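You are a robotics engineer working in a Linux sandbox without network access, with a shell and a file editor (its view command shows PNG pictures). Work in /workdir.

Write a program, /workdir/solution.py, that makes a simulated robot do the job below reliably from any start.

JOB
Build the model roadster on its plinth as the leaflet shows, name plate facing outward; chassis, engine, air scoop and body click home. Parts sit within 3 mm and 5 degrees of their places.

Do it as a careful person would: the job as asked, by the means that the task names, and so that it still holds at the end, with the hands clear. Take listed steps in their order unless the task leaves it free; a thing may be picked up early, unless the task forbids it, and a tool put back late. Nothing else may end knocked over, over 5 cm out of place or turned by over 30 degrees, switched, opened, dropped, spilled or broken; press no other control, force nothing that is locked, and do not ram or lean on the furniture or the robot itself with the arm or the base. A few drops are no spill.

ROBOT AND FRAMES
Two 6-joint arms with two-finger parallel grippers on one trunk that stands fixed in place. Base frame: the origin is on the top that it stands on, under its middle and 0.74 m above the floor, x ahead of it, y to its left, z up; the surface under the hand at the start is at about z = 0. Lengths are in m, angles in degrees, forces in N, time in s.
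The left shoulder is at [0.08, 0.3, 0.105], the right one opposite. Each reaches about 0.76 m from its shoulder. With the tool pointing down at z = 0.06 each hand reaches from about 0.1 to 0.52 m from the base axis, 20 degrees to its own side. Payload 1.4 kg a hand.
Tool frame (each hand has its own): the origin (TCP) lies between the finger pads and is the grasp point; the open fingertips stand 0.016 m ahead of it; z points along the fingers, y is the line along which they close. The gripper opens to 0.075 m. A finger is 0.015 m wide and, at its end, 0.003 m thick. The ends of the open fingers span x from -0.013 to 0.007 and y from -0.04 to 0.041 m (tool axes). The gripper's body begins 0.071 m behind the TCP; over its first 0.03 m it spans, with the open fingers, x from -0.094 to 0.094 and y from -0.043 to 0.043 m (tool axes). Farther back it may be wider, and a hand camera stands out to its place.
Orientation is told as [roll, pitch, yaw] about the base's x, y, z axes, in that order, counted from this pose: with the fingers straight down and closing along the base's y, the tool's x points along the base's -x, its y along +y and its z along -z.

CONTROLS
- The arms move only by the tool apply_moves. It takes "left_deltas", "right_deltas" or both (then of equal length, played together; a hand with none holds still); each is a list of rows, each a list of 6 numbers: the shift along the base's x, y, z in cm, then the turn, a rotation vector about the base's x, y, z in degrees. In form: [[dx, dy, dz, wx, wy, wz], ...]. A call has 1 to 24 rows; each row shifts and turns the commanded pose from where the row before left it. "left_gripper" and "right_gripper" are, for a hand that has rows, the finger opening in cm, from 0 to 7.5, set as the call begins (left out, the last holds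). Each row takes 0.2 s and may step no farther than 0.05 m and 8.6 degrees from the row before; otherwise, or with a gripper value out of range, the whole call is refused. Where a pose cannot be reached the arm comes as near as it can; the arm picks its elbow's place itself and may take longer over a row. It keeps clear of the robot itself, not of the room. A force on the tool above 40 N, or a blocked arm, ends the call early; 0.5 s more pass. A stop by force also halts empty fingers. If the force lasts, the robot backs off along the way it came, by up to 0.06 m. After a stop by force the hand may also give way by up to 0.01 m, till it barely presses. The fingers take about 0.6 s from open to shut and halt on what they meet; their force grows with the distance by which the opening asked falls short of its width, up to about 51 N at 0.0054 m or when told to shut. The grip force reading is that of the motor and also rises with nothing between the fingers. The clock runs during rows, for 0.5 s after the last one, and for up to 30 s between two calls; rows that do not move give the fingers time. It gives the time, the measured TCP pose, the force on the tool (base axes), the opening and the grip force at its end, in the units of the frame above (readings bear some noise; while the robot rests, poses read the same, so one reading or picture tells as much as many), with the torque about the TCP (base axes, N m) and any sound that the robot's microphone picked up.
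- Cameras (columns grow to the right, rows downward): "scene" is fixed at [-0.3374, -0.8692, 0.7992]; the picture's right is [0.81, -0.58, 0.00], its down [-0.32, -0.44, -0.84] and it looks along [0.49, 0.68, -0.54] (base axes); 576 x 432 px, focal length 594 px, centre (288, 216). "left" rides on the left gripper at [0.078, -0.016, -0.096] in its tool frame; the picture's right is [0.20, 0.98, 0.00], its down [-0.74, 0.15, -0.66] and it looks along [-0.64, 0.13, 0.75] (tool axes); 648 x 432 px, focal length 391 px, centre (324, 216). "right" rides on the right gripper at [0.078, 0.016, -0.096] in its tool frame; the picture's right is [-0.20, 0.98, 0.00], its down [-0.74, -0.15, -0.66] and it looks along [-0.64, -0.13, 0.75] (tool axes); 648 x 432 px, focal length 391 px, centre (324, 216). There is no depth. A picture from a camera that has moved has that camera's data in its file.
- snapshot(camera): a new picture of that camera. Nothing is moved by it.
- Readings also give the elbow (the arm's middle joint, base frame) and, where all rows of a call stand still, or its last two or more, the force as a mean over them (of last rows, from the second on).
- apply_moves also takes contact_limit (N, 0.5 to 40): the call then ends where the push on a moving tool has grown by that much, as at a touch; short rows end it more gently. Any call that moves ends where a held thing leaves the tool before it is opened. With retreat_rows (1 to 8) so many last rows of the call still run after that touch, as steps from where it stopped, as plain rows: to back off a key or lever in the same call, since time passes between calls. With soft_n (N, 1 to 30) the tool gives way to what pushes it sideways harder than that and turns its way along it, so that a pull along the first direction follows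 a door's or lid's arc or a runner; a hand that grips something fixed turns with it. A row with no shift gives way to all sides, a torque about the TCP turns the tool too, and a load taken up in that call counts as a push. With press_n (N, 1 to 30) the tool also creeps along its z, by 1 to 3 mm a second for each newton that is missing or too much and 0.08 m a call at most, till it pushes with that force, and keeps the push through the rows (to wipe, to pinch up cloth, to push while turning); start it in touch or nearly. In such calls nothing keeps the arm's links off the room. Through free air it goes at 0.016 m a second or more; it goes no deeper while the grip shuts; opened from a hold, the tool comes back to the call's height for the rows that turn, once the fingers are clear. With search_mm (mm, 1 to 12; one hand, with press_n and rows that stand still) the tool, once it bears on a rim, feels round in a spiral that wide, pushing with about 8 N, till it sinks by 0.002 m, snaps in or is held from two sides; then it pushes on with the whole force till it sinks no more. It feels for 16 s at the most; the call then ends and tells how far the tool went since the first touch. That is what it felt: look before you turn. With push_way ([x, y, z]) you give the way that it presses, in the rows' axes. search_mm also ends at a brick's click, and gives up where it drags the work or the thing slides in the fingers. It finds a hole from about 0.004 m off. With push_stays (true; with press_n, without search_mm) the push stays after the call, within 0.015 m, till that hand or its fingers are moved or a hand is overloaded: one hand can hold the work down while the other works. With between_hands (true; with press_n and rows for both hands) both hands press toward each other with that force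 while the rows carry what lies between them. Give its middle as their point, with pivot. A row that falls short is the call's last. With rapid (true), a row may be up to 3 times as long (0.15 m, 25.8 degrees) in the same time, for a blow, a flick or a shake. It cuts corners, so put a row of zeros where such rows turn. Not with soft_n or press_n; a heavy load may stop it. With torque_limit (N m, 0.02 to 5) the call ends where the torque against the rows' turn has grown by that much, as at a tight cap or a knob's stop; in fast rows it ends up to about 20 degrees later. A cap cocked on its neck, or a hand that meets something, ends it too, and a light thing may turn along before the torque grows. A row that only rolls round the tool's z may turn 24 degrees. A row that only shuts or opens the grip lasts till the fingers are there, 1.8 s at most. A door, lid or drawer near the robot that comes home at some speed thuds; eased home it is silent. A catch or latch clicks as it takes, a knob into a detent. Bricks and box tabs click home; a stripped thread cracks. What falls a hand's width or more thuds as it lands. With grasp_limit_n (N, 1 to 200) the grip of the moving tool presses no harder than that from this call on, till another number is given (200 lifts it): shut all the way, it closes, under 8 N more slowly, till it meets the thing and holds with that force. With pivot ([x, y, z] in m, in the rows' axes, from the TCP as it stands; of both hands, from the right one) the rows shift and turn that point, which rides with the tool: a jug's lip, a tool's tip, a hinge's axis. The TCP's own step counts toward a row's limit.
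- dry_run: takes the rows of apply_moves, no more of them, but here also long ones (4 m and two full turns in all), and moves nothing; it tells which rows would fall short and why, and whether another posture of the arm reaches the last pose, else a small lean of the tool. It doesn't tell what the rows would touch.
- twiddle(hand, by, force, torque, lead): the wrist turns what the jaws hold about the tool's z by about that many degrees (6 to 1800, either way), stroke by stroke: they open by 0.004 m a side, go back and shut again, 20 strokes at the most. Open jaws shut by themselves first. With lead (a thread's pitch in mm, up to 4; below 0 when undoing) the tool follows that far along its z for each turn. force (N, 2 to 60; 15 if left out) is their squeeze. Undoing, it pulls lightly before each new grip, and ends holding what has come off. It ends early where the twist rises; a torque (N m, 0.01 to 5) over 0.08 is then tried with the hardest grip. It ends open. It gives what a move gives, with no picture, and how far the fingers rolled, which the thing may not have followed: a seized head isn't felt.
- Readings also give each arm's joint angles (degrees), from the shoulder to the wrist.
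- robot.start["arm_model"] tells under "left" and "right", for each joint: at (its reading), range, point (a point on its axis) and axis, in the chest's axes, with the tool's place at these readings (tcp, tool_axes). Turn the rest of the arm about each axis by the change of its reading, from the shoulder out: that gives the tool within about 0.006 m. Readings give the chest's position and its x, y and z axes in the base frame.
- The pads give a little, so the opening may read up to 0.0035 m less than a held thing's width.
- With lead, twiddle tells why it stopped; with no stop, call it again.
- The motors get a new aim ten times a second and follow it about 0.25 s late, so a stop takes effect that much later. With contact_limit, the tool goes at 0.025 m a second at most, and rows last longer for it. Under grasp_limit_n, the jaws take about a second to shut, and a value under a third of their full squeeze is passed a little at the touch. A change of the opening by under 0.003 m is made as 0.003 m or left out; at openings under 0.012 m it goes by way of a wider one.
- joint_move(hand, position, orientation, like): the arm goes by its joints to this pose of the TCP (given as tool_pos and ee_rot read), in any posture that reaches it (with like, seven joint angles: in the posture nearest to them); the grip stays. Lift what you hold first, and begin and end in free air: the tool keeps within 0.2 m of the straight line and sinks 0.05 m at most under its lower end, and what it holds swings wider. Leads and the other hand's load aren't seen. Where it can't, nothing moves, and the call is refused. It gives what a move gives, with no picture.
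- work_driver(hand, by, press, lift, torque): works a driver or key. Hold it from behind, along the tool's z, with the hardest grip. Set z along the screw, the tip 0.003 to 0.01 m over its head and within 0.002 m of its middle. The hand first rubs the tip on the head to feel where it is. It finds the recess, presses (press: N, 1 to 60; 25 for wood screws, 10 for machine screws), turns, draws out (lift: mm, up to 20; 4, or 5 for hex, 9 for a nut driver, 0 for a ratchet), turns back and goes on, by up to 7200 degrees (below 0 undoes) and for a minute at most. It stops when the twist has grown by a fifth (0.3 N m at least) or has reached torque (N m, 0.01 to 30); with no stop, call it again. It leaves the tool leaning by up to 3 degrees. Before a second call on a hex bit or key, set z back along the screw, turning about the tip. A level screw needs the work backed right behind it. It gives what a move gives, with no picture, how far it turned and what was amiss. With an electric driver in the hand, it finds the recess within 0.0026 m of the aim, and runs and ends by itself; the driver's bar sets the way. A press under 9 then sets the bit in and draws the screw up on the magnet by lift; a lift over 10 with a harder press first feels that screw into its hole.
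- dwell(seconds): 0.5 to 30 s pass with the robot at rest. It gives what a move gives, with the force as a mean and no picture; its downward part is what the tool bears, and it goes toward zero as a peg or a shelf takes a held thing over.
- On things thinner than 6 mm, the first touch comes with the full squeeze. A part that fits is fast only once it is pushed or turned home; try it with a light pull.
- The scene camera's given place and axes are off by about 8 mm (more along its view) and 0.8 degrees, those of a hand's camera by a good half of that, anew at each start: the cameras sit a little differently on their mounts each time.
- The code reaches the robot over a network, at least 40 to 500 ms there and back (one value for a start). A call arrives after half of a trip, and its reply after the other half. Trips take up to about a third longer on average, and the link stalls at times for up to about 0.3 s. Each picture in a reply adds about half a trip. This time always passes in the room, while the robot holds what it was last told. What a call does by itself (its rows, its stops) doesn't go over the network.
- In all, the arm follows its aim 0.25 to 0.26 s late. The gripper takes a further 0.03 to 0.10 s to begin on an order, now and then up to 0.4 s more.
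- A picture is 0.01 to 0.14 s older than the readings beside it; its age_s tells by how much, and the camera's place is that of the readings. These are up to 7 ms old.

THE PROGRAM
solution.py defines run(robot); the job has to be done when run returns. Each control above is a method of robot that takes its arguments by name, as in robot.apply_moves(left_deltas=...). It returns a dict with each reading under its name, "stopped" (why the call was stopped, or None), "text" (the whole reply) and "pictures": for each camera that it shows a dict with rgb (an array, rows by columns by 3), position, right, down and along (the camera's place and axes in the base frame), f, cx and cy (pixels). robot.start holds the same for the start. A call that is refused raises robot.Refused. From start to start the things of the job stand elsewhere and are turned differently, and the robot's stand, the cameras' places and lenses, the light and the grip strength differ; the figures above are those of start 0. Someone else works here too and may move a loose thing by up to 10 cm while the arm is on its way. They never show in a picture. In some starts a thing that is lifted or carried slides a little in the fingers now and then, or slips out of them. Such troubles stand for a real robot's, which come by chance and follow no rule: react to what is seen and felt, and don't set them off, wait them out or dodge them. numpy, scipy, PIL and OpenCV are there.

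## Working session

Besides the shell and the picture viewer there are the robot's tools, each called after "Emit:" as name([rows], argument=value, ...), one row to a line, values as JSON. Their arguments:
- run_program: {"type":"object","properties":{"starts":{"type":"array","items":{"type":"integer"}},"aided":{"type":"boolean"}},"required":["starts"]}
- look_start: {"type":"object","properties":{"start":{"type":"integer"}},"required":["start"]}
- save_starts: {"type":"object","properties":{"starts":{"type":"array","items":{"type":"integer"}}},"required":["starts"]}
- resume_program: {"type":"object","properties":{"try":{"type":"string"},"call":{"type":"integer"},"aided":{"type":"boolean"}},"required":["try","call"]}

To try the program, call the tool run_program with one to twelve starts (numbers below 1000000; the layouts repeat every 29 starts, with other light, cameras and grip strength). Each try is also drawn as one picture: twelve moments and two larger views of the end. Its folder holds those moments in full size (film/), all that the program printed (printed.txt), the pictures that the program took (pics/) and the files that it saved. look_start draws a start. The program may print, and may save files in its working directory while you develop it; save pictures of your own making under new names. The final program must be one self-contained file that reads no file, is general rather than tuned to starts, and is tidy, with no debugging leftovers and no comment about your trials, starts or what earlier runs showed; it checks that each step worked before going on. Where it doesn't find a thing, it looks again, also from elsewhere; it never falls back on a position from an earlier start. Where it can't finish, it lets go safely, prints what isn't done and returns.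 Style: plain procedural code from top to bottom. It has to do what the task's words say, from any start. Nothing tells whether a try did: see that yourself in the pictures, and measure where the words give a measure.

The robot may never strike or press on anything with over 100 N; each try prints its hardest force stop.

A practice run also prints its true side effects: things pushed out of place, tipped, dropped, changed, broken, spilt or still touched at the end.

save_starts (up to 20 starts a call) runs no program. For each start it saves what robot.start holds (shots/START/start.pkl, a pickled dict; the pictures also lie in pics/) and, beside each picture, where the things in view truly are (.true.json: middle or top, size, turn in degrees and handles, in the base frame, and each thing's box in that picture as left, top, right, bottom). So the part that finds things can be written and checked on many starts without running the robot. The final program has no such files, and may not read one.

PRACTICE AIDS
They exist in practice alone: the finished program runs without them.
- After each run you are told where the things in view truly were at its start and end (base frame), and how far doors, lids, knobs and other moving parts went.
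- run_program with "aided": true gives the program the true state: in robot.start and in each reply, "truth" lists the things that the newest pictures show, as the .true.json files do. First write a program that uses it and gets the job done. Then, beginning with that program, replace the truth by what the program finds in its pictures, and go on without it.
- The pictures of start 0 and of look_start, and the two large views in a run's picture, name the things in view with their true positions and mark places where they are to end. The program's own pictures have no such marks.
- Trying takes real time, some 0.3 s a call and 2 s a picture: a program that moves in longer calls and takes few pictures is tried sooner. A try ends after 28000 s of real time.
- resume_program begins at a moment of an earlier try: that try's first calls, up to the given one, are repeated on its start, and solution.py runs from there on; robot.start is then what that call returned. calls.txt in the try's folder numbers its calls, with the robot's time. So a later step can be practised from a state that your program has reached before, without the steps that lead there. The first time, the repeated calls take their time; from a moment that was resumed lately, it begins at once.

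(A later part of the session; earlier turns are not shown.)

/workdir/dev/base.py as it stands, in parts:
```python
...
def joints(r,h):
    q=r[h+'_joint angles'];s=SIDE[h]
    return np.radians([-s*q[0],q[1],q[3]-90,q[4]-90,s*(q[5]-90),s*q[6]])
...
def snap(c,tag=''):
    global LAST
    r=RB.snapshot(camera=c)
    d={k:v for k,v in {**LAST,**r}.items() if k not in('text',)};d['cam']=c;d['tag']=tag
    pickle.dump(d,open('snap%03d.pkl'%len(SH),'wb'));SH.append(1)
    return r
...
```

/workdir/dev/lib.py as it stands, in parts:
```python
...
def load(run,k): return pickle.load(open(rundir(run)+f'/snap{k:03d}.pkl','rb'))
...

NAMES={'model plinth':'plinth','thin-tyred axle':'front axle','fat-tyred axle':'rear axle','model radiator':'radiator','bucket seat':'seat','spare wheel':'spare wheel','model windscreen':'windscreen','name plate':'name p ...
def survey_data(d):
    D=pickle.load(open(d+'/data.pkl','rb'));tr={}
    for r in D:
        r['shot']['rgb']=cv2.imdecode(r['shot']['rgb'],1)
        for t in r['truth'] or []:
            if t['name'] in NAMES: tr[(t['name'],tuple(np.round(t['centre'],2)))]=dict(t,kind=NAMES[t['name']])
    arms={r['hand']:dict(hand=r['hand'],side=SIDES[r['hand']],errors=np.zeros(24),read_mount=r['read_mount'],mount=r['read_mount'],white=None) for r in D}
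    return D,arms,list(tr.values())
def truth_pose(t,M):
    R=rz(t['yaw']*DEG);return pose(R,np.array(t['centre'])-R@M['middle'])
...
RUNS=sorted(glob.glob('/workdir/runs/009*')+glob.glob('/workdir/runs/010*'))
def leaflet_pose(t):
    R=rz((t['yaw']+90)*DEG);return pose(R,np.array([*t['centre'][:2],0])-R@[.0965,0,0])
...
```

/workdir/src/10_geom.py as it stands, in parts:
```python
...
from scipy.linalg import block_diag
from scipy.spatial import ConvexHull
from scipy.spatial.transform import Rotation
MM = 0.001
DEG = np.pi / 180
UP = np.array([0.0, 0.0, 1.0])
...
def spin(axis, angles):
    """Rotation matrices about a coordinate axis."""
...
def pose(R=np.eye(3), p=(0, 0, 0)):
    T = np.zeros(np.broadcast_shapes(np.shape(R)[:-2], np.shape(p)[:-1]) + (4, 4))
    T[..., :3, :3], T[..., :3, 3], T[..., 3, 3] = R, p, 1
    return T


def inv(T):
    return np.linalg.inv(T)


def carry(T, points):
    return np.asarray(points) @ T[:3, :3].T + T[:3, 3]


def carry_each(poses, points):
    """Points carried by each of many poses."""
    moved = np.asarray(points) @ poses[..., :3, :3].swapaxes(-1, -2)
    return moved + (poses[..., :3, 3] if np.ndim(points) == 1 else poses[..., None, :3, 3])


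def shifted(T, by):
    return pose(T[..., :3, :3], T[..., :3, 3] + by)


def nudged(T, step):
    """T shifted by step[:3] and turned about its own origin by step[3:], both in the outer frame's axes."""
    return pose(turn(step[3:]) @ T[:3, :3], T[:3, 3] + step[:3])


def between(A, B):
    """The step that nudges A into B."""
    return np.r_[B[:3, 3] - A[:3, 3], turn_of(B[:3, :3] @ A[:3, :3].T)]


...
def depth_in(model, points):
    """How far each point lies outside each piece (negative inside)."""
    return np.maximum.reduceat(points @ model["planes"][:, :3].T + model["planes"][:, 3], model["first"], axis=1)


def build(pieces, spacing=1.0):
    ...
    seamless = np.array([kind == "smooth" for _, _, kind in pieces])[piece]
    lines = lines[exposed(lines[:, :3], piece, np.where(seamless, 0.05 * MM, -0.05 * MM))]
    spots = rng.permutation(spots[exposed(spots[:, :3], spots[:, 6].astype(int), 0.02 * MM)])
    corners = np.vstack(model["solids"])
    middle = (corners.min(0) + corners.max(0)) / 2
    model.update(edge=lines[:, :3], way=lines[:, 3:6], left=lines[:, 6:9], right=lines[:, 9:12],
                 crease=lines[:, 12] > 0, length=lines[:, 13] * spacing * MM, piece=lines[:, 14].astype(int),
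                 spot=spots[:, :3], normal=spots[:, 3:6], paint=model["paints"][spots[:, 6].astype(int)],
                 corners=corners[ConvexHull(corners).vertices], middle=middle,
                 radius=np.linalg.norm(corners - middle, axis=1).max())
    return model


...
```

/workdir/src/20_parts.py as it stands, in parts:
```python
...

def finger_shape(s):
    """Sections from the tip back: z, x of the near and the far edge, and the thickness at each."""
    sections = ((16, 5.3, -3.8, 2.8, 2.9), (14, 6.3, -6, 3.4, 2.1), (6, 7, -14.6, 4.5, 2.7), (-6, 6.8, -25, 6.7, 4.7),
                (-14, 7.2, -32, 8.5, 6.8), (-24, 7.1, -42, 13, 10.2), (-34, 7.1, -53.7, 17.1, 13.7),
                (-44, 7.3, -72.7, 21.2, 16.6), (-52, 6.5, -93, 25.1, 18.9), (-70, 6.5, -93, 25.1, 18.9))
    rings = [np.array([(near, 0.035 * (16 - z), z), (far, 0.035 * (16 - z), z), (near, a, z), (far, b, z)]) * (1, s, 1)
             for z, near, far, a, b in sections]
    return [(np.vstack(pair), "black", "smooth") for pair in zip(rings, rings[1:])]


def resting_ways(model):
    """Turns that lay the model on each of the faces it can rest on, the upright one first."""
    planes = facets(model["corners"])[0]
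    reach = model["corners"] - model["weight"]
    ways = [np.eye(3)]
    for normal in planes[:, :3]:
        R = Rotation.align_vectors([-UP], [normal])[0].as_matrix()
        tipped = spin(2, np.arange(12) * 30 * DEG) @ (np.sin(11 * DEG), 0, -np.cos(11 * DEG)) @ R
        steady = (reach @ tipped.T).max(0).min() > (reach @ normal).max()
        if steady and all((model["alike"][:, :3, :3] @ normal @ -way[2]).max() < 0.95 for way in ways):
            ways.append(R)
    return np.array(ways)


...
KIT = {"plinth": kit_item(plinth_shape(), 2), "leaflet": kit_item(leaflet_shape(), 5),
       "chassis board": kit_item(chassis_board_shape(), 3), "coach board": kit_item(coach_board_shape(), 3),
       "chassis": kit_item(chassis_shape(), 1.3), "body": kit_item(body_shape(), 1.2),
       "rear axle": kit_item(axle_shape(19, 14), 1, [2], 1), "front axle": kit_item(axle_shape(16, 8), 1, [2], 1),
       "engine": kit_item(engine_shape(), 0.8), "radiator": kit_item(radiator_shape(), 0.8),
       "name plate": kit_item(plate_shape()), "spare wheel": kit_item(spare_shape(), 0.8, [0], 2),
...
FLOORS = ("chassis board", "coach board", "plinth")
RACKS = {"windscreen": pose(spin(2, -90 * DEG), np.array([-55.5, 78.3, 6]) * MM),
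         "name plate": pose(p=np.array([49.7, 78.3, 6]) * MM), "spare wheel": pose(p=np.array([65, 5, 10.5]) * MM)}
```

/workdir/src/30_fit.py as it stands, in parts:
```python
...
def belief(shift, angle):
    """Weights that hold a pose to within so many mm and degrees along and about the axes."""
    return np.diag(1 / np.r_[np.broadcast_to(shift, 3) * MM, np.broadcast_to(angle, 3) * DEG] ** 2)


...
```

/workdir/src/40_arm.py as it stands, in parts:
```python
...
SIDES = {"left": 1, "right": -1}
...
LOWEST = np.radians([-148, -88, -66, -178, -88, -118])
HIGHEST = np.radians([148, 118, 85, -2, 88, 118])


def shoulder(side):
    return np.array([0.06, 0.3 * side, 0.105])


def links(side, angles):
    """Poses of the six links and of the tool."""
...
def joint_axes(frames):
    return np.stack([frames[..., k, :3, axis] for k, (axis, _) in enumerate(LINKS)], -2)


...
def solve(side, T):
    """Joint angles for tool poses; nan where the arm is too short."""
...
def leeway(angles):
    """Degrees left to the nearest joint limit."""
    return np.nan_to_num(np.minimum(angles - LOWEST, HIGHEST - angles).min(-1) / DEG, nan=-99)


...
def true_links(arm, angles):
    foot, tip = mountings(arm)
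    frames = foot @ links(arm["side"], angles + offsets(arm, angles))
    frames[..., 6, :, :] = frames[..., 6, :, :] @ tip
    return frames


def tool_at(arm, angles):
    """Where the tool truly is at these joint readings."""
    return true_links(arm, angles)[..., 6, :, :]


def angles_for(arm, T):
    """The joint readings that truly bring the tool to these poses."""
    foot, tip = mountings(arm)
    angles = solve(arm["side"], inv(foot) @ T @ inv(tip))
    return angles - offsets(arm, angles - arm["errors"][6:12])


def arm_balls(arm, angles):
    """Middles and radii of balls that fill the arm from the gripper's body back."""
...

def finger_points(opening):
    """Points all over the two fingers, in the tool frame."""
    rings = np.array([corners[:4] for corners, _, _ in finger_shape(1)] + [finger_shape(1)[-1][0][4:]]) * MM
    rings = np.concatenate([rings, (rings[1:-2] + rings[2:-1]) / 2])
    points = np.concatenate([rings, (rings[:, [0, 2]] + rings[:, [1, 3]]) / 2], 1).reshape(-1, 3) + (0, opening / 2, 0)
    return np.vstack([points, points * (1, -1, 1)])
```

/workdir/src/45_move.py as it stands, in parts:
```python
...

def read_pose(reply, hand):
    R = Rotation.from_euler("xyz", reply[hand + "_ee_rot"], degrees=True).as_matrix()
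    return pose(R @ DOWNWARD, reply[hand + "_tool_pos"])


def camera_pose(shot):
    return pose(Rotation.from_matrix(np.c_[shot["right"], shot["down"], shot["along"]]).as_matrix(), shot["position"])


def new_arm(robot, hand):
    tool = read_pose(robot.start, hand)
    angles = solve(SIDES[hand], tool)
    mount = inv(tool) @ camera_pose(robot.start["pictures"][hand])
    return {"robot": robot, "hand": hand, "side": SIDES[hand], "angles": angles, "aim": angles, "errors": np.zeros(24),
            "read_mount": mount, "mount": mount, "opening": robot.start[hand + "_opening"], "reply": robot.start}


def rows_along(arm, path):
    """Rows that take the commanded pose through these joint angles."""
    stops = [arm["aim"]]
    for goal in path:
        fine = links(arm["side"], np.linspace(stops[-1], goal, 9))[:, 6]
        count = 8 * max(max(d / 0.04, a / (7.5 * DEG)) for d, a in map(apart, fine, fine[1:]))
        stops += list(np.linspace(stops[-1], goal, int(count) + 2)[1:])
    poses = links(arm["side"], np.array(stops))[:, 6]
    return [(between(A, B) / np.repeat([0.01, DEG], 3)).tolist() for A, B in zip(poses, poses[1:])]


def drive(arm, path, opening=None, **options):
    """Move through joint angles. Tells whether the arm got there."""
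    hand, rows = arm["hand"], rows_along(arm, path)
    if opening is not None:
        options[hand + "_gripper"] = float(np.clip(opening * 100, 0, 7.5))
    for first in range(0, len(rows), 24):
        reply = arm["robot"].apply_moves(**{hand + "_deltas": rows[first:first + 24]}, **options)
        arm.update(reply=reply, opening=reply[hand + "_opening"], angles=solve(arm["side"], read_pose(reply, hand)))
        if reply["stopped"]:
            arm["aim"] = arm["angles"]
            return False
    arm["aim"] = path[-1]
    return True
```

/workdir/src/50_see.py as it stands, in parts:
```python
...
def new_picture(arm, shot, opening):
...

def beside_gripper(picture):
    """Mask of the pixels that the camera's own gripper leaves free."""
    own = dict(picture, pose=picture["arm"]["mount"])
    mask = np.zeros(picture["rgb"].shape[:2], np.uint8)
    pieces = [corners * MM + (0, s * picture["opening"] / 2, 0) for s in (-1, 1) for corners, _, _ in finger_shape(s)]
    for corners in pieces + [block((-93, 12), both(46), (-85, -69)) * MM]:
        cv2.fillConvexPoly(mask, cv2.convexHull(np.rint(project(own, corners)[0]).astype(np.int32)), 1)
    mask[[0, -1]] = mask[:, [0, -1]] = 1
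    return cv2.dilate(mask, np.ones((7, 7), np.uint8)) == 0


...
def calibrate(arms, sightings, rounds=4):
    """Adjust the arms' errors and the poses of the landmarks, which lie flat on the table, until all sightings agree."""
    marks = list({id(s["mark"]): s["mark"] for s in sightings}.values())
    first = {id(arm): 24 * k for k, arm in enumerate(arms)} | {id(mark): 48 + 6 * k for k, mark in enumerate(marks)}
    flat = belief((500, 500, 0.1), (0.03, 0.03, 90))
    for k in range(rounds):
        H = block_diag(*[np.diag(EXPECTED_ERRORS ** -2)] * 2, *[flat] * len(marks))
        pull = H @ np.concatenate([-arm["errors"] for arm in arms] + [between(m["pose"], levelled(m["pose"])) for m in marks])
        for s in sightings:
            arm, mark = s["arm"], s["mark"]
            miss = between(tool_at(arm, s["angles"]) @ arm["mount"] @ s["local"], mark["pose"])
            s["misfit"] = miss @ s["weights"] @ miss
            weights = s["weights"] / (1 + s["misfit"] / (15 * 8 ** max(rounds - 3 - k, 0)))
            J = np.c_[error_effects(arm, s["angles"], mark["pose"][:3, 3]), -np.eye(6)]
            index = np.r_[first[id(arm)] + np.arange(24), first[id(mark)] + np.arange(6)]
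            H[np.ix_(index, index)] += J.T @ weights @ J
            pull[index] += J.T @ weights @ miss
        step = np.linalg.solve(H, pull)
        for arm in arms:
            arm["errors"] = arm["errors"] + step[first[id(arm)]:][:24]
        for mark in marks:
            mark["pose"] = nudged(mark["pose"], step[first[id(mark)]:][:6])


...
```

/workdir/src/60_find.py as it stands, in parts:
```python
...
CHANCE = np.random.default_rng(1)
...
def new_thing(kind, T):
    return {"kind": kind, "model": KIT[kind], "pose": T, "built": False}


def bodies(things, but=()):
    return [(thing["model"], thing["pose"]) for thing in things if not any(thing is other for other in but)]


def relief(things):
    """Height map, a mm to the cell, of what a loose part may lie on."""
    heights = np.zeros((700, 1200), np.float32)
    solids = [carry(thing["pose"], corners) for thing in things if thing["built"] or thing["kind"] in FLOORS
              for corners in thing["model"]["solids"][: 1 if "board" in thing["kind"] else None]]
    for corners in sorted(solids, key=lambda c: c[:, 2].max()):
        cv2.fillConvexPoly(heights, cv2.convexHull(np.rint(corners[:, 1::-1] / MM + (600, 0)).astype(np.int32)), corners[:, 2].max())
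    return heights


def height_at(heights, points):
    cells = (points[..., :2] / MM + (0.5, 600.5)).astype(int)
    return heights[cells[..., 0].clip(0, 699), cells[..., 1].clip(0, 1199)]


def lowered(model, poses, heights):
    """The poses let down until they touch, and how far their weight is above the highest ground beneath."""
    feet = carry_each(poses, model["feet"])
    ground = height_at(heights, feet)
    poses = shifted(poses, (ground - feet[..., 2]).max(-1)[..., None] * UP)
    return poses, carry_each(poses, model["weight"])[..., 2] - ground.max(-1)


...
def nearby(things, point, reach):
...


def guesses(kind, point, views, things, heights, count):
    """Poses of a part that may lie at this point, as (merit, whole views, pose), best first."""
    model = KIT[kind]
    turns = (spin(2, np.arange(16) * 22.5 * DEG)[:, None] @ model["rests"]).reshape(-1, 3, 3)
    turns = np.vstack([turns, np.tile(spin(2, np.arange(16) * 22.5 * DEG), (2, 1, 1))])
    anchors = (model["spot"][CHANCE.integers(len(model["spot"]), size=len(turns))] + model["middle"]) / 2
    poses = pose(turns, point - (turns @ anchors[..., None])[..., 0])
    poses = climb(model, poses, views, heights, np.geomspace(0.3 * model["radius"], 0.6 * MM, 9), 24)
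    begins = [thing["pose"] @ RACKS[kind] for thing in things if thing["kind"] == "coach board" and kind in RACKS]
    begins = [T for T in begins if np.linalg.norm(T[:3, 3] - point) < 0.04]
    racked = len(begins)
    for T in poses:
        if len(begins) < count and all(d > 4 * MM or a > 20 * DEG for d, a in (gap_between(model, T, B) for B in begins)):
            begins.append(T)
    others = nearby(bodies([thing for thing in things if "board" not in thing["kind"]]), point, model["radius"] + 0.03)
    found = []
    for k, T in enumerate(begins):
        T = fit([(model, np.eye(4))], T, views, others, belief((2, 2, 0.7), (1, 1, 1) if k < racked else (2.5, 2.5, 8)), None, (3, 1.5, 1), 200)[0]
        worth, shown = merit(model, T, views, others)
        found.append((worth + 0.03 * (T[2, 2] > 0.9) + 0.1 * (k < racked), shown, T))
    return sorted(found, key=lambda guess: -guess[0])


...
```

```bash
cd /workdir && python - <<'E'
s=open('src/40_arm.py').read()
i=s.index('def finger_points')
s=s[:i]+'''def finger_skin():
    """Points all over one finger, closest together at its tip."""
    z, near, far, a, b = np.array(FINGER[::-1], float).T
    points = []
    for level in (16, 13, 10, 6.5, 3, -1, -5, -10, -15, -21, -28, -36, -44, -52, -61, -70):
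        x0, x1, t0, t1 = (np.interp(level, z, v) for v in (near, far, a, b))
        for t in np.linspace(0, 1, int((x0 - x1) / (4 + (16 - level) / 8)) + 2):
            points += [(x0 + t * (x1 - x0), y, level) for y in (0.035 * (16 - level), t0 + t * (t1 - t0))]
    return np.array(points) * MM


SKIN = finger_skin()


def finger_points(opening):
    """Points all over the two fingers, in the tool frame."""
    points = SKIN + (0, opening / 2, 0)
    return np.vstack([points, points * (1, -1, 1)])


def jacobian(arm, angles, point):
    """How each joint moves and turns what the tool holds at this point."""
    frames = true_links(arm, angles)
    axes = joint_axes(frames)
    return np.c_[np.cross(axes, point - frames[:6, :3, 3]), axes].T
'''
s=s.replace("HIGHEST = np.radians([148, 118, 85, -2, 88, 118])","HIGHEST = np.radians([148, 118, 85, -2, 88, 118])\nSTIFFNESS = np.array([80, 80, 80, 10, 10, 10.0])")
open('src/40_arm.py','w').write(s)
s=open('src/20_parts.py').read()
i=s.index('def finger_shape');j=s.index('def resting_ways')
s=s[:i]+'''# Sections of a finger from its tip back: z, x of the near and the far edge, and the thickness at each.
FINGER = ((16, 5.3, -3.8, 2.8, 2.9), (14, 6.3, -6, 3.4, 2.1), (6, 7, -14.6, 4.5, 2.7), (-6, 6.8, -25, 6.7, 4.7),
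          (-14, 7.2, -32, 8.5, 6.8), (-24, 7.1, -42, 13, 10.2), (-34, 7.1, -53.7, 17.1, 13.7),
          (-44, 7.3, -72.7, 21.2, 16.6), (-52, 6.5, -93, 25.1, 18.9), (-70, 6.5, -93, 25.1, 18.9))


def finger_shape(s):
    rings = [np.array([(near, 0.035 * (16 - z), z), (far, 0.035 * (16 - z), z), (near, a, z), (far, b, z)]) * (1, s, 1)
             for z, near, far, a, b in FINGER]
    return [(np.vstack(pair), "black", "smooth") for pair in zip(rings, rings[1:])]


'''+s[j:]
s+='''
# Where the fingers take each part: the point between them, the axis along which they close, the width there,
# how far their tips reach beyond that point, and a cost.
GRIPS = {"rear axle": [((0, 0, 0), 0, 6, 6, 0)], "front axle": [((0, 0, 0), 0, 6, 6, 0)],
         "chassis": [((0, 0, 8), 1, 49.8, 5, 0), ((0, 0, 10), 1, 49.8, 3.5, 1), ((22, 0, 8), 1, 49.8, 5, 1.5), ((-22, 0, 9), 1, 49.8, 5, 1.5)],
         "engine": [((0, 0, 11), 1, 35.6, 7, 0), ((1.6, 0, 10), 0, 35, 5, 0.5)],
         "radiator": [((0.3, 0, 21), 0, 11.4, 6, 0), ((0, 0, 24.5), 1, 30, 3.5, 0.7), ((0, 0, 15), 2, 30, 3, 2)],
         "air scoop": [((0, 0, 8.5), 1, 13.8, 4.5, 0), ((0.2, 0, 8.5), 0, 22.2, 4, 0.5), ((0, 0, 7.5), 2, 15, 4, 1)],
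         "seat": [((-13.2, 0, 22), 0, 7, 6, 0), ((-13.2, 0, 24), 1, 19.6, 5, 1), ((-13.2, 0, 27), 1, 19.6, 2, 1.5),
                  ((0, 0, 6), 1, 20, 3.5, 0.7), ((3, 0, 5), 2, 9.9, 4, 1)],
         "body": [((-4, 0, 14), 1, 57.6, 6, 0), ((8, 0, 15), 1, 57.6, 5, 0.7)],
         "spare wheel": [((0, 0, 5.5), 1, 30, 3, 0), ((0, 0, 6), 1, 30, 1.5, 1.5)],
         "windscreen": [((0, 0, 21), 0, 3.8, 6, 0), ((0, 0, 21), 1, 48, 4, 1.5), ((0, 0, 26), 1, 48, 0, 3)],
         "name plate": [((0, 0, 18), 1, 4, 6, 0), ((0, 0, 18), 0, 54, 4, 1.5), ((0, 0, 23), 0, 54, 0, 3)]}

# The leaflet's steps: the part, what it goes on, its place on the plinth, the depth of its socket, and whether it clicks.
STEPS = (("rear axle", "plinth", (-58, 0, 33), 3, False), ("front axle", "plinth", (66, 0, 30), 3, False),
         ("chassis", "plinth", (4, 0, 28.4), 10, True), ("engine", "chassis", (50, 0, 42.3), 7, True),
         ("radiator", "chassis", (81.1, 0, 42.3), 8, False), ("air scoop", "engine", (50, 0, 59.1), 5, True),
         ("seat", "chassis", (-26, 11.5, 47.4), 6, False), ("seat", "chassis", (-26, -11.5, 47.4), 6, False),
         ("body", "chassis", (-24, 0, 42.3), 5, True), ("spare wheel", "body", (-63.3, 0, 68.3), 8, False),
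         ("windscreen", "body", (5.6, 0, 58.3), 10, False), ("name plate", "plinth", (0, -66, 13.4), 9, False))
'''
open('src/20_parts.py','w').write(s)

s=open('src/45_move.py').read()
i=s.index('def new_arm')
s=s[:i]+'''def new_arm(robot, hand):
    tool = read_pose(robot.start, hand)
    angles = solve(SIDES[hand], tool)
    mount = inv(tool) @ camera_pose(robot.start["pictures"][hand])
    return {"robot": robot, "hand": hand, "side": SIDES[hand], "angles": angles, "aim": angles, "bias": np.zeros(6),
            "errors": USUAL_ERRORS, "read_mount": mount, "mount": mount, "opening": robot.start[hand + "_opening"],
            "load": None, "barred": [], "said": ""}


def mirrored(arm, degrees):
    """Joint angles given for the left arm, for either arm."""
    return np.radians(degrees) * np.array([arm["side"], 1, 1, 1, arm["side"], arm["side"]])


def tool_now(arm):
    return tool_at(arm, arm["angles"])


def rows_along(arm, path):
    """Rows that take the commanded pose through these joint angles."""
    stops, pace = [arm["aim"]], 0.7 if arm["load"] else 1
    for goal in path:
        fine = links(arm["side"], np.linspace(stops[-1], goal, 9))[:, 6]
        count = 8 * max(max(d / 0.04, a / (7.5 * DEG)) for d, a in map(apart, fine, fine[1:])) / pace
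        stops += list(np.linspace(stops[-1], goal, int(count) + 2)[1:])
    poses = links(arm["side"], np.array(stops))[:, 6]
    return [(between(A, B) / np.repeat([0.01, DEG], 3)).tolist() for A, B in zip(poses, poses[1:])]


def drive(arm, path, opening=None, **options):
    """Command the arm through joint angles. Tells whether it ran to their end."""
    hand, rows = arm["hand"], rows_along(arm, path)
    if opening is not None:
        options[hand + "_gripper"] = float(np.clip(opening * 100, 0, 7.5))
    for first in range(0, len(rows), 24):
        reply = arm["robot"].apply_moves(**{hand + "_deltas": rows[first:first + 24]}, **options)
        arm.update(said=reply["text"], opening=reply[hand + "_opening"], force=np.array(reply[hand + "_wrist_force"]),
                   angles=solve(arm["side"], read_pose(reply, hand)))
        if reply["stopped"] or "short" in reply["text"]:
            arm["aim"] = arm["angles"]
            arm["bias"] = np.zeros(6)
            return False
    arm["aim"] = path[-1]
    return True


def set_fingers(arm, opening):
    return drive(arm, [arm["aim"]] * 5, opening)


def glide(arm, goal, step=0.004):
    """Move the tool straight to a pose, allowing for the lag of the joints."""
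    begin = tool_now(arm)
    move = between(begin, goal)
    count = int(max(np.linalg.norm(move[:3]), 0.15 * np.linalg.norm(move[3:])) / step) + 1
    path = angles_for(arm, np.array([nudged(begin, move * k / count) for k in range(1, count + 1)]))
    if leeway(path).min() < 0:
        return False
    way = np.tanh((path[-1] - arm["angles"]) / (0.12 * DEG))
    lag = (arm["aim"] - arm["angles"] - arm["bias"]).clip(-0.6 * DEG, 0.6 * DEG)
    lag = np.where(lag * np.sign(way) > LAG, lag, way * LAG + (1 - np.abs(way)) * lag)
    return drive(arm, list(path + lag + arm["bias"]))


def settle(arm, goal, within=0.5 * MM, tries=5):
    """Bring the tool to a pose in free air, as nearly as friction lets it."""
    for _ in range(tries):
        miss = between(tool_now(arm), goal)
        if np.linalg.norm(miss[:3] * (1, 1, 0.6)) < within and np.linalg.norm(miss[3:]) < 1 * DEG:
            break
        if not glide(arm, goal):
            return False
    return True


def push(arm, stance, force, point, rows=3):
    """Wind the joints up from a tool pose, so that the tool presses at a point with this force."""
    angles = angles_for(arm, stance)
    aim = angles + arm["bias"] + jacobian(arm, angles, point)[:3].T @ force / STIFFNESS
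    if not np.isfinite(aim).all():
        return False
    return drive(arm, list(np.linspace(arm["aim"], aim.clip(LOWEST + DEG, HIGHEST - DEG), rows + 1)[1:]))
'''
s=s.replace('''def read_pose''','''LAG = 0.17 * DEG
USUAL_ERRORS = np.r_[0, 0, 0, np.radians([0, -0.9, 0]), np.zeros(6), np.radians([0, 0.03, 0.03, 0.27, 0.27, 0]), -0.9 * MM, 0, -1.5 * MM, 0, 0, 0]


def read_pose''')
open('src/45_move.py','w').write(s)
s=open('src/50_see.py').read()
s=s.replace('[-arm["errors"] for arm in arms]','[USUAL_ERRORS - arm["errors"] for arm in arms]')
s=s.replace('''def beside_gripper''','''def snap(arm):
    return new_picture(arm, arm["robot"].snapshot(camera=arm["hand"])["pictures"][arm["hand"]], arm["opening"])


def beside_gripper''')
open('src/50_see.py','w').write(s)
s=open('src/10_geom.py').read()
s=s.replace('''middle=middle,
''','''middle=middle, half=np.ptp(corners, axis=0) / 2,
''')
open('src/10_geom.py','w').write(s)
s=open('src/60_find.py').read()
s=s.replace('''def relief(things):
    """Height map, a mm to the cell, of what a loose part may lie on."""
    heights = np.zeros((700, 1200), np.float32)
    solids = [carry(thing["pose"], corners) for thing in things if thing["built"] or thing["kind"] in FLOORS
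              for corners in thing["model"]["solids"][: 1 if "board" in thing["kind"] else None]]
''','''def relief(things, all_of_them=False):
    """Height map, a mm to the cell, of what a loose part may lie on, or of all things."""
    heights = np.zeros((700, 1200), np.float32)
    solids = [carry(thing["pose"], corners) for thing in things if all_of_them or thing["built"] or thing["kind"] in FLOORS
              for corners in thing["model"]["solids"][: 1 if "board" in thing["kind"] and not all_of_them else None]]
''')
s=s.replace('''        T = fit([(model, np.eye(4))], T, views, others, belief((2, 2, 0.7), (1, 1, 1) if k < racked else (2.5, 2.5, 8)), None, (3, 1.5, 1), 200)[0]
''','''        weights = belief((3, 3, 0.7), 1 if k < racked else (2.5, 2.5, 8))
        T = fit([(model, np.eye(4))], T, views, others, weights, None, (6, 3, 1.5, 1)[model["radius"] < 0.04:], 200)[0]
''')
open('src/60_find.py','w').write(s)
E
cat > src/70_plan.py <<'E'


# ---------------------------------------------------------------- room and routes

PARK = (45, -15, 20, -25, 0, 0)
STAND_OFF = 0.04


def gaps(things, points, most):
    """How far points are at least from the table and these things, up to a most."""
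    flat = points.reshape(-1, 3)
    gap = np.minimum(flat[:, 2], most)
    for model, T in nearby(things, flat.mean(0), np.linalg.norm(np.ptp(flat, axis=0)) + most):
        local = (flat - T[:3, 3]) @ T[:3, :3]
        near = np.flatnonzero((np.abs(local - model["middle"]) - model["half"]).max(1) < gap)
        for some in np.array_split(near, 1 + len(near) // 5000) if len(near) else ():
            gap[some] = np.minimum(gap[some], depth_in(model, np.float32(local[some]))[:, ~model["hole"]].min(1))
    return gap.reshape(points.shape[:-1])


def off_line(points, a, b):
    """Distance of points from the stretch between a and b."""
    way, reach = np.subtract(b, a), points - a
    t = ((reach * way).sum(-1) / (way * way).sum(-1)).clip(0, 1)
    return np.linalg.norm(reach - t[..., None] * way, axis=-1)


def whole_arm(arm, angles, opening):
    """Balls that fill the arm and its fingers; the first 14 and the fingers' are the hand."""
    middles, radii = arm_balls(arm, angles)
    fingers = carry_each(tool_at(arm, angles), finger_points(opening)[::7])
    return np.concatenate([middles, fingers], -2), np.r_[radii, np.full(fingers.shape[-2], 0.004)]


def room(world, arm, angles, opening, things, laden=False):
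    """For each row of joint angles the least gap between the arm, and what it carries, and all else."""
    frames = true_links(arm, angles)
    points = finger_points(opening)
    if laden and arm["load"]:
        points = np.vstack([points, carry(arm["held"], arm["load"]["model"]["feet"])])
    points = carry_each(frames[:, 6], points)
    middles, radii = whole_arm(arm, angles, opening)
    hand, hand_radii = np.concatenate([middles[:, :14], points[:, ::7]], 1), np.r_[radii[:14], np.zeros(len(points[0, ::7]))]
    foot = shoulder(arm["side"])
    spare = [gaps(things, points, 0.02), gaps(things, middles[:, :21], 0.07) - radii[:21] - 0.002,
             off_line(hand, foot * (1, 1, 0), foot) - hand_radii - 0.068,
             off_line(hand, frames[:, None, 1, :3, 3], frames[:, None, 2, :3, 3]) - hand_radii - 0.055,
             off_line(middles, (0, 0, 0), (0, 0, 0.8)) - radii - 0.04, off_line(hand, (0, 0, 0), (0, 0, 0.03)) - hand_radii - 0.07]
    other = next(other for other in world["arms"] if other is not arm)
    theirs, their_radii = whole_arm(other, other["angles"], other["opening"])
    spare.append((cdist(middles.reshape(-1, 3), theirs) - their_radii).min(1).reshape(len(angles), -1) - radii - 0.025)
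    return np.min([gap.min(1) for gap in spare], 0)


def route(world, arm, goal, opening):
    """Joint angles by way of which the arm gets freely to a goal, or None."""
    things, begin = bodies(world["things"], [arm["load"]]), arm["angles"]
    ends = room(world, arm, np.array([begin, goal]), opening, things, True)

    def raised(angles, by):
        return (angles + np.radians([0, -by, 0.2 * by, 0.4 * by, 0, 0])).clip(LOWEST + 2 * DEG, HIGHEST - 2 * DEG)

    def lifted(angles, by):
        return angles_for(arm, shifted(tool_at(arm, angles), by * UP))

    def tucked(angles, lean):
        return np.r_[angles[0], np.radians([lean, 5 - lean, -25, 0]), angles[5]]

    def free(a, b):
        count = int(np.abs((b - a) * (0.5, 0.5, 0.4, 0.25, 0.2, 0.1)).sum() / 0.008) + 2
        stops = np.linspace(a, b, count)
        places = tool_at(arm, stops)[:, :3, 3]
        needed = np.min([gap - 0.002 + 0.15 * np.linalg.norm(places - tool_at(arm, end)[:3, 3], axis=1)
                         for gap, end in zip(ends, (begin, goal))], 0).clip(None, 0.016)
        return all((room(world, arm, stops[k::4], opening, things, True) > needed[k::4]).all() for k in range(min(4, count)))

    stops = [begin, goal] + [f(end, by) for end in (begin, goal) for f, amounts in
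                             ((lifted, (0.04, 0.09)), (raised, (10, 25)), (tucked, (-15, -40))) for by in amounts]
    stops = np.array([stop for k, stop in enumerate(stops) if k < 2 or leeway(stop) > 1])
    lengths = cdist(*[stops * (1, 1, 1, 0.6, 0.5, 0.3)] * 2) + 0.15
    tested = set()
    while True:
        before = dijkstra(lengths, indices=0, return_predecessors=True)[1]
        if before[1] < 0:
            return None
        chain = [1]
        while chain[0]:
            chain.insert(0, before[chain[0]])
        for leg in zip(chain, chain[1:]):
            if leg not in tested and not free(*stops[list(leg)]):
                lengths[leg] = np.inf
                break
            tested.add(leg)
        else:
            return stops[chain[1:]]


def travel(world, arm, goal, opening=None):
    """Go to joint angles by a free route. Tells whether the arm got there."""
    if leeway(goal) < 0:
        return False
    way = route(world, arm, goal, arm["opening"] if opening is None else opening)
    if way is not None and drive(arm, [stop + arm["bias"] for stop in way for _ in range(2)], opening):
        arm["bias"] = arm["bias"] + 0.1 * (arm["aim"] - arm["angles"] - arm["bias"]).clip(-DEG, DEG)
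        return True
    arm["barred"].append(goal)
    return False


def park(world, arm):
    goal = mirrored(arm, PARK)
    return np.abs(arm["angles"] - goal).max() < 3 * DEG or travel(world, arm, goal)


def backed(tool, by):
    return tool @ pose(p=(0, 0, -by))


def posture_costs(arm, angles):
    """What speaks against these joint angles: limits nearby, and postures that the arm was barred from."""
    spare = leeway(angles)
    costs = np.where(spare > 3, ((14 - spare).clip(0) / 6) ** 2, np.inf)
    for barred in arm["barred"]:
        costs = costs + 4 * (np.abs(np.nan_to_num(angles) - barred).max(-1) < 12 * DEG)
    return costs


# ---------------------------------------------------------------- choosing grasps

def grasps_of(kind):
    """All tool poses, in the part's frame, that grip it cleanly, with their widths, bites and costs."""
    model, grasps = KIT[kind], []
    if "grasps" not in model:
        for point, axis, width, bite, cost in GRIPS[kind]:
            for flip in (1, -1)[: 2 if model["round"] != 2 else 1]:
                y = flip * np.eye(3)[axis]
                for z in spin(axis, np.arange(48) * 7.5 * DEG)[:, :, (axis + 1) % 3]:
                    tool = pose(np.c_[np.cross(y, z), y, z], np.multiply(point, MM)) @ pose(p=(0, 0, (bite - 16) * MM))
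                    fingers = np.vstack([carry(backed(tool, by), finger_points((width + 2) * MM)) for by in (0, 0.008, 0.016)])
                    if depth_in(model, fingers)[:, ~model["hole"]].min() > 0.3 * MM:
                        grasps += [(S @ tool, width * MM, bite * MM, cost) for S in model["alike"][: 1 if model["round"] is None else 24]]
        model["grasps"] = tuple(map(np.array, zip(*grasps)))
    return model["grasps"]


def reach_costs(arm, tools):
    """What speaks against tool poses, as far as that is told without regard to other things."""
    costs = np.full(tools.shape[:-2], np.inf, np.float32)
    hull = np.array([(-0.094, 0, -0.052), (-0.096, 0, -0.085), (0.1, 0, -0.1), (0.006, 0, 0.016), (-0.004, 0, 0.016)])
    lowest = (tools[..., 2, :3] @ hull.T).min(-1) + tools[..., 2, 3]
    index = np.nonzero((tools[..., 2, 2] < -0.42) & (lowest > 0.5 * MM))
    tools = tools[index]
    tilt, glance = np.arccos(-tools[:, 2, 2].clip(-1, 1)), np.arccos((tools[:, 2, :3] @ (0.6, 0, -0.8)).clip(-1, 1))
    costs[index] = (tilt / (32 * DEG)) ** 2 + (glance / (70 * DEG)) ** 4 + posture_costs(arm, angles_for(arm, tools))
    return costs


def stance(world, arm, thing, T, grasp, width, built):
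    """Cost of taking or leaving a part at pose T by this grasp, and how wide the fingers open for it."""
    tool = T @ grasp
    things = bodies(world["things"], [thing])
    coming = angles_for(arm, np.array([backed(tool, by) for by in np.linspace(0, STAND_OFF, 5)]))
    rising = angles_for(arm, shifted(tool, np.linspace(0, 0.045 if built else 0.03, 4)[:, None] * UP))
    cost = posture_costs(arm, np.vstack([coming, rising])).max() / 2
    if not np.isfinite(cost):
        return np.inf, 0
    lifting = room(world, arm, rising, width, things).min()
    options = []
    for slack, worry in ((0.003, 0), (0.005, 0)) if built else ((0.01, 0), (0.007, 0.3), (0.0045, 1.2)):
        opening = min(max(width + 2 * slack, 0.014), 0.075)
        gap = min(lifting, room(world, arm, coming, opening, things).min())
        options.append((worry + (max(0.004 - gap, 0) / 0.002) ** 2 if gap > 0.6 * MM else np.inf, -opening))
    return cost + min(options)[0], -min(options)[1]


def lay_bys(world, thing):
    """Poses in which the part could be put down for another grasp."""
    model, others = thing["model"], [other for other in world["things"] if other is not thing]
    heights, clutter = relief(others), relief(others, True)
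    clutter[:, :240], clutter[:, 960:] = [np.where(part > 0, part, 1) for part in (clutter[:, :240], clutter[:, 960:])]
    rough = cv2.morphologyEx(clutter, cv2.MORPH_GRADIENT, np.ones((17, 17), np.uint8)) + (clutter > 0.008)
    rests = model["rests"][1:] if thing["kind"] in ("windscreen", "name plate") else model["rests"]
    rests = np.array([R for k, R in enumerate(rests) if k == 0 or R[2] @ thing["pose"][2, :3] > 0.9 or np.abs(R[2]).max() > 0.99])
    count = 8000
    turns = spin(2, CHANCE.uniform(0, 2 * np.pi, count)) @ rests[CHANCE.integers(-len(rests), len(rests), count).clip(0)]
    places = CHANCE.uniform((0.15, -0.38, 0), (0.46, 0.38, 0), (count, 3))
    poses = pose(turns, places - turns @ model["middle"])
    level = np.concatenate([height_at(rough, carry_each(some, model["feet"])).max(1) < MM for some in np.split(poses, 8)])
    poses = lowered(model, poses[level][:700], heights)[0]
    racks = [other["pose"] @ RACKS[thing["kind"]] @ pose(spin(2, a)) for other in others for a in (0, np.pi)
             if other["kind"] == "coach board" and thing["kind"] in ("windscreen", "name plate")]
    return np.concatenate([poses, np.reshape(racks, (-1, 4, 4))])


def plan(world, thing, goal):
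    """The next carry of a part: straight to its goal, or to a lay-by from which it can get there. None if there is no way."""
    arms, model = world["arms"], thing["model"]
    grasps, widths, bites, dislikes = grasps_of(thing["kind"])
    states = np.concatenate([[thing["pose"]], goal @ model["alike"]])
    goals = len(states)

    def costs_at(poses):
        return np.array([[reach_costs(arm, T @ grasps) for arm in arms] for T in poses]) + np.float32(dislikes / 2)

    costs, openings, regrasp = costs_at(states), {}, 5.0
    while True:
        onward, target = costs[1:goals].min(0), costs[1:goals].argmin(0) + 1
        legs = [(onward, target, None)]
        for _ in range(3 if len(states) > goals else 0):
            through = (costs[goals:] + onward).reshape(len(states) - goals, -1)
            ways = costs[goals:] + (through.min(1) + regrasp)[:, None, None]
            better = ways.min(0) < onward
            onward, target = np.where(better, ways.min(0), onward), np.where(better, ways.argmin(0) + goals, target)
            legs.append((onward, target, through.argmin(1)))
        total = costs[0] + onward
        if len(states) == goals and total.min() > costs[0].min() + costs[1:].min() + regrasp + 1.5:
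            states = np.concatenate([states, lay_bys(world, thing)])
            if len(states) > goals:
                costs = np.concatenate([costs, costs_at(states[goals:])])
                continue
        if not np.isfinite(total.min()):
            return None
        stances, state, (a, g) = [], 0, np.unravel_index(total.argmin(), total.shape)
        for _, target, taken in legs[::-1]:
            stances += [(state, a, g), (target[a, g], a, g)]
            state = target[a, g]
            if state < goals:
                break
            a, g = np.unravel_index(taken[state - goals], total.shape)
        fresh = [key for key in stances if key not in openings]
        if not fresh:
            (_, a, g), (state, _, _) = stances[:2]
            return {"arm": arms[a], "grasp": grasps[g], "width": widths[g], "bite": bites[g], "final": state < goals,
                    "target": states[state], "wide": openings[stances[0]], "loose": openings[stances[1]], "cost": total.min()}
        for state, a, g in fresh:
            near = np.flatnonzero(np.isfinite(costs[state, a]))
            for h in near[np.argsort(np.abs(grasps[near] - grasps[g]).sum((1, 2)))[:6]]:
                if (state, a, h) not in openings:
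                    extra, openings[state, a, h] = stance(world, arms[a], thing, states[state], grasps[h], widths[h], 0 < state < goals)
                    costs[state, a, h] += extra
E
sed -i 's/^from scipy.spatial import ConvexHull/from scipy.sparse.csgraph import dijkstra\nfrom scipy.spatial import ConvexHull\nfrom scipy.spatial.distance import cdist/' src/10_geom.py
cat > dev/p4.py <<'E'
from lib import *
import json,time
def layout(s):
    seen={}
    for s2 in (s,s+29):
      for f in glob.glob(f'../shots/{s2}/pics/*.true.json'):
        for t in json.load(open(f))['things']:
            if t['name'] in NAMES: seen[t['name']+str(np.round(t['centre'],2))]=dict(t,kind=NAMES[t['name']])
    for d in RUNS:
        if int(d.split('start')[1])==s:
            for t in survey_data(d)[2]: seen[t['name']+str(np.round(t['centre'],2))]=t
    things=[]
    for t in seen.values():
        m=KIT[t['kind']]
        if t['kind']=='leaflet': T=leaflet_pose(t)
        elif t['tilt']>45:
            rs=[R for R in m['rests'] if abs(R[2,2])<.3];R=rz(t['yaw']*DEG)@rs[s%len(rs)];T=pose(R,t['centre']-R@m['middle'])
        else: T=truth_pose(t,m)
        things.append(dict(new_thing(t['kind'],T),tilt=t['tilt']))
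    H=relief(things)
    for th in things:
        if th['tilt']>45: th['pose']=lowered(th['model'],th['pose'][None],H)[0][0]
    return things
def fake_world(things):
    arms=[dict(hand=h,side=SIDES[h],errors=np.zeros(24),opening=.075,barred=[],load=None) for h in SIDES]
    for a in arms: a['angles']=mirrored(a,PARK)
    return dict(arms=arms,things=things)
if __name__=='__main__':
  for s in map(int,sys.argv[1:]):
    things=layout(s);W=fake_world(things);P=[t for t in things if t['kind']=='plinth'][0]['pose'];line='';t0=time.time()
    for kind,on,place,depth,click in STEPS:
        th=[t for t in things if t['kind']==kind and not t['built']]
        if not th: line+=' ?';continue
        th=th[0];goal=P@pose(p=np.array(place)*MM);line+=' '+kind[:4]+('*' if th['tilt']>45 else '')+':'
        for k in range(4):
            leg=plan(W,th,goal)
            if leg is None: line+='NONE';break
            tl=lambda T:int(np.arccos(np.clip(-(T@leg['grasp'])[2,2],-1,1))/DEG)
            line+=f"{leg['arm']['hand'][0].upper()}{tl(th['pose'])}/{tl(leg['target'])}"+(f"({leg['cost']:.0f})" if leg['cost']>5 else '')
            th['pose']=leg['target']
            if leg['final']: break
        th['pose']=goal;th['built']=True
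    print(s,f'{time.time()-t0:.0f}s',line,flush=True)
E
cd dev; export OMP_NUM_THREADS=1; timeout 500 python p4.py 0 1 2
```

```text
0 34s  rear:L0/0 fron:L0/0 chas:L0/0 engi:L7/7 radi:L7/7 air :L7/7 seat:L7/7 seat:R7/7 body:R0/0 spar:R15/15 wind:R7/7 name:R0/0
1 41s  rear:L0/0 fron:L0/0 chas:L15/15(8)R7/7 engi:L0/0 radi:L0/0 air :L0/0 seat:L0/0 seat*:R14/14(13)L30/59(6) body:L0/0 spar:L22/22 wind:L7/7 name:R7/7
2 61s  rear:L0/0 fron:L0/0 chas:L0/0 engi:L0/0 radi:L0/0 air :L0/0 seat*:L0/0(14)L38/52(7) seat:R22/22 body:R7/7 spar:R7/7 wind:L14/14 name:R0/0
```

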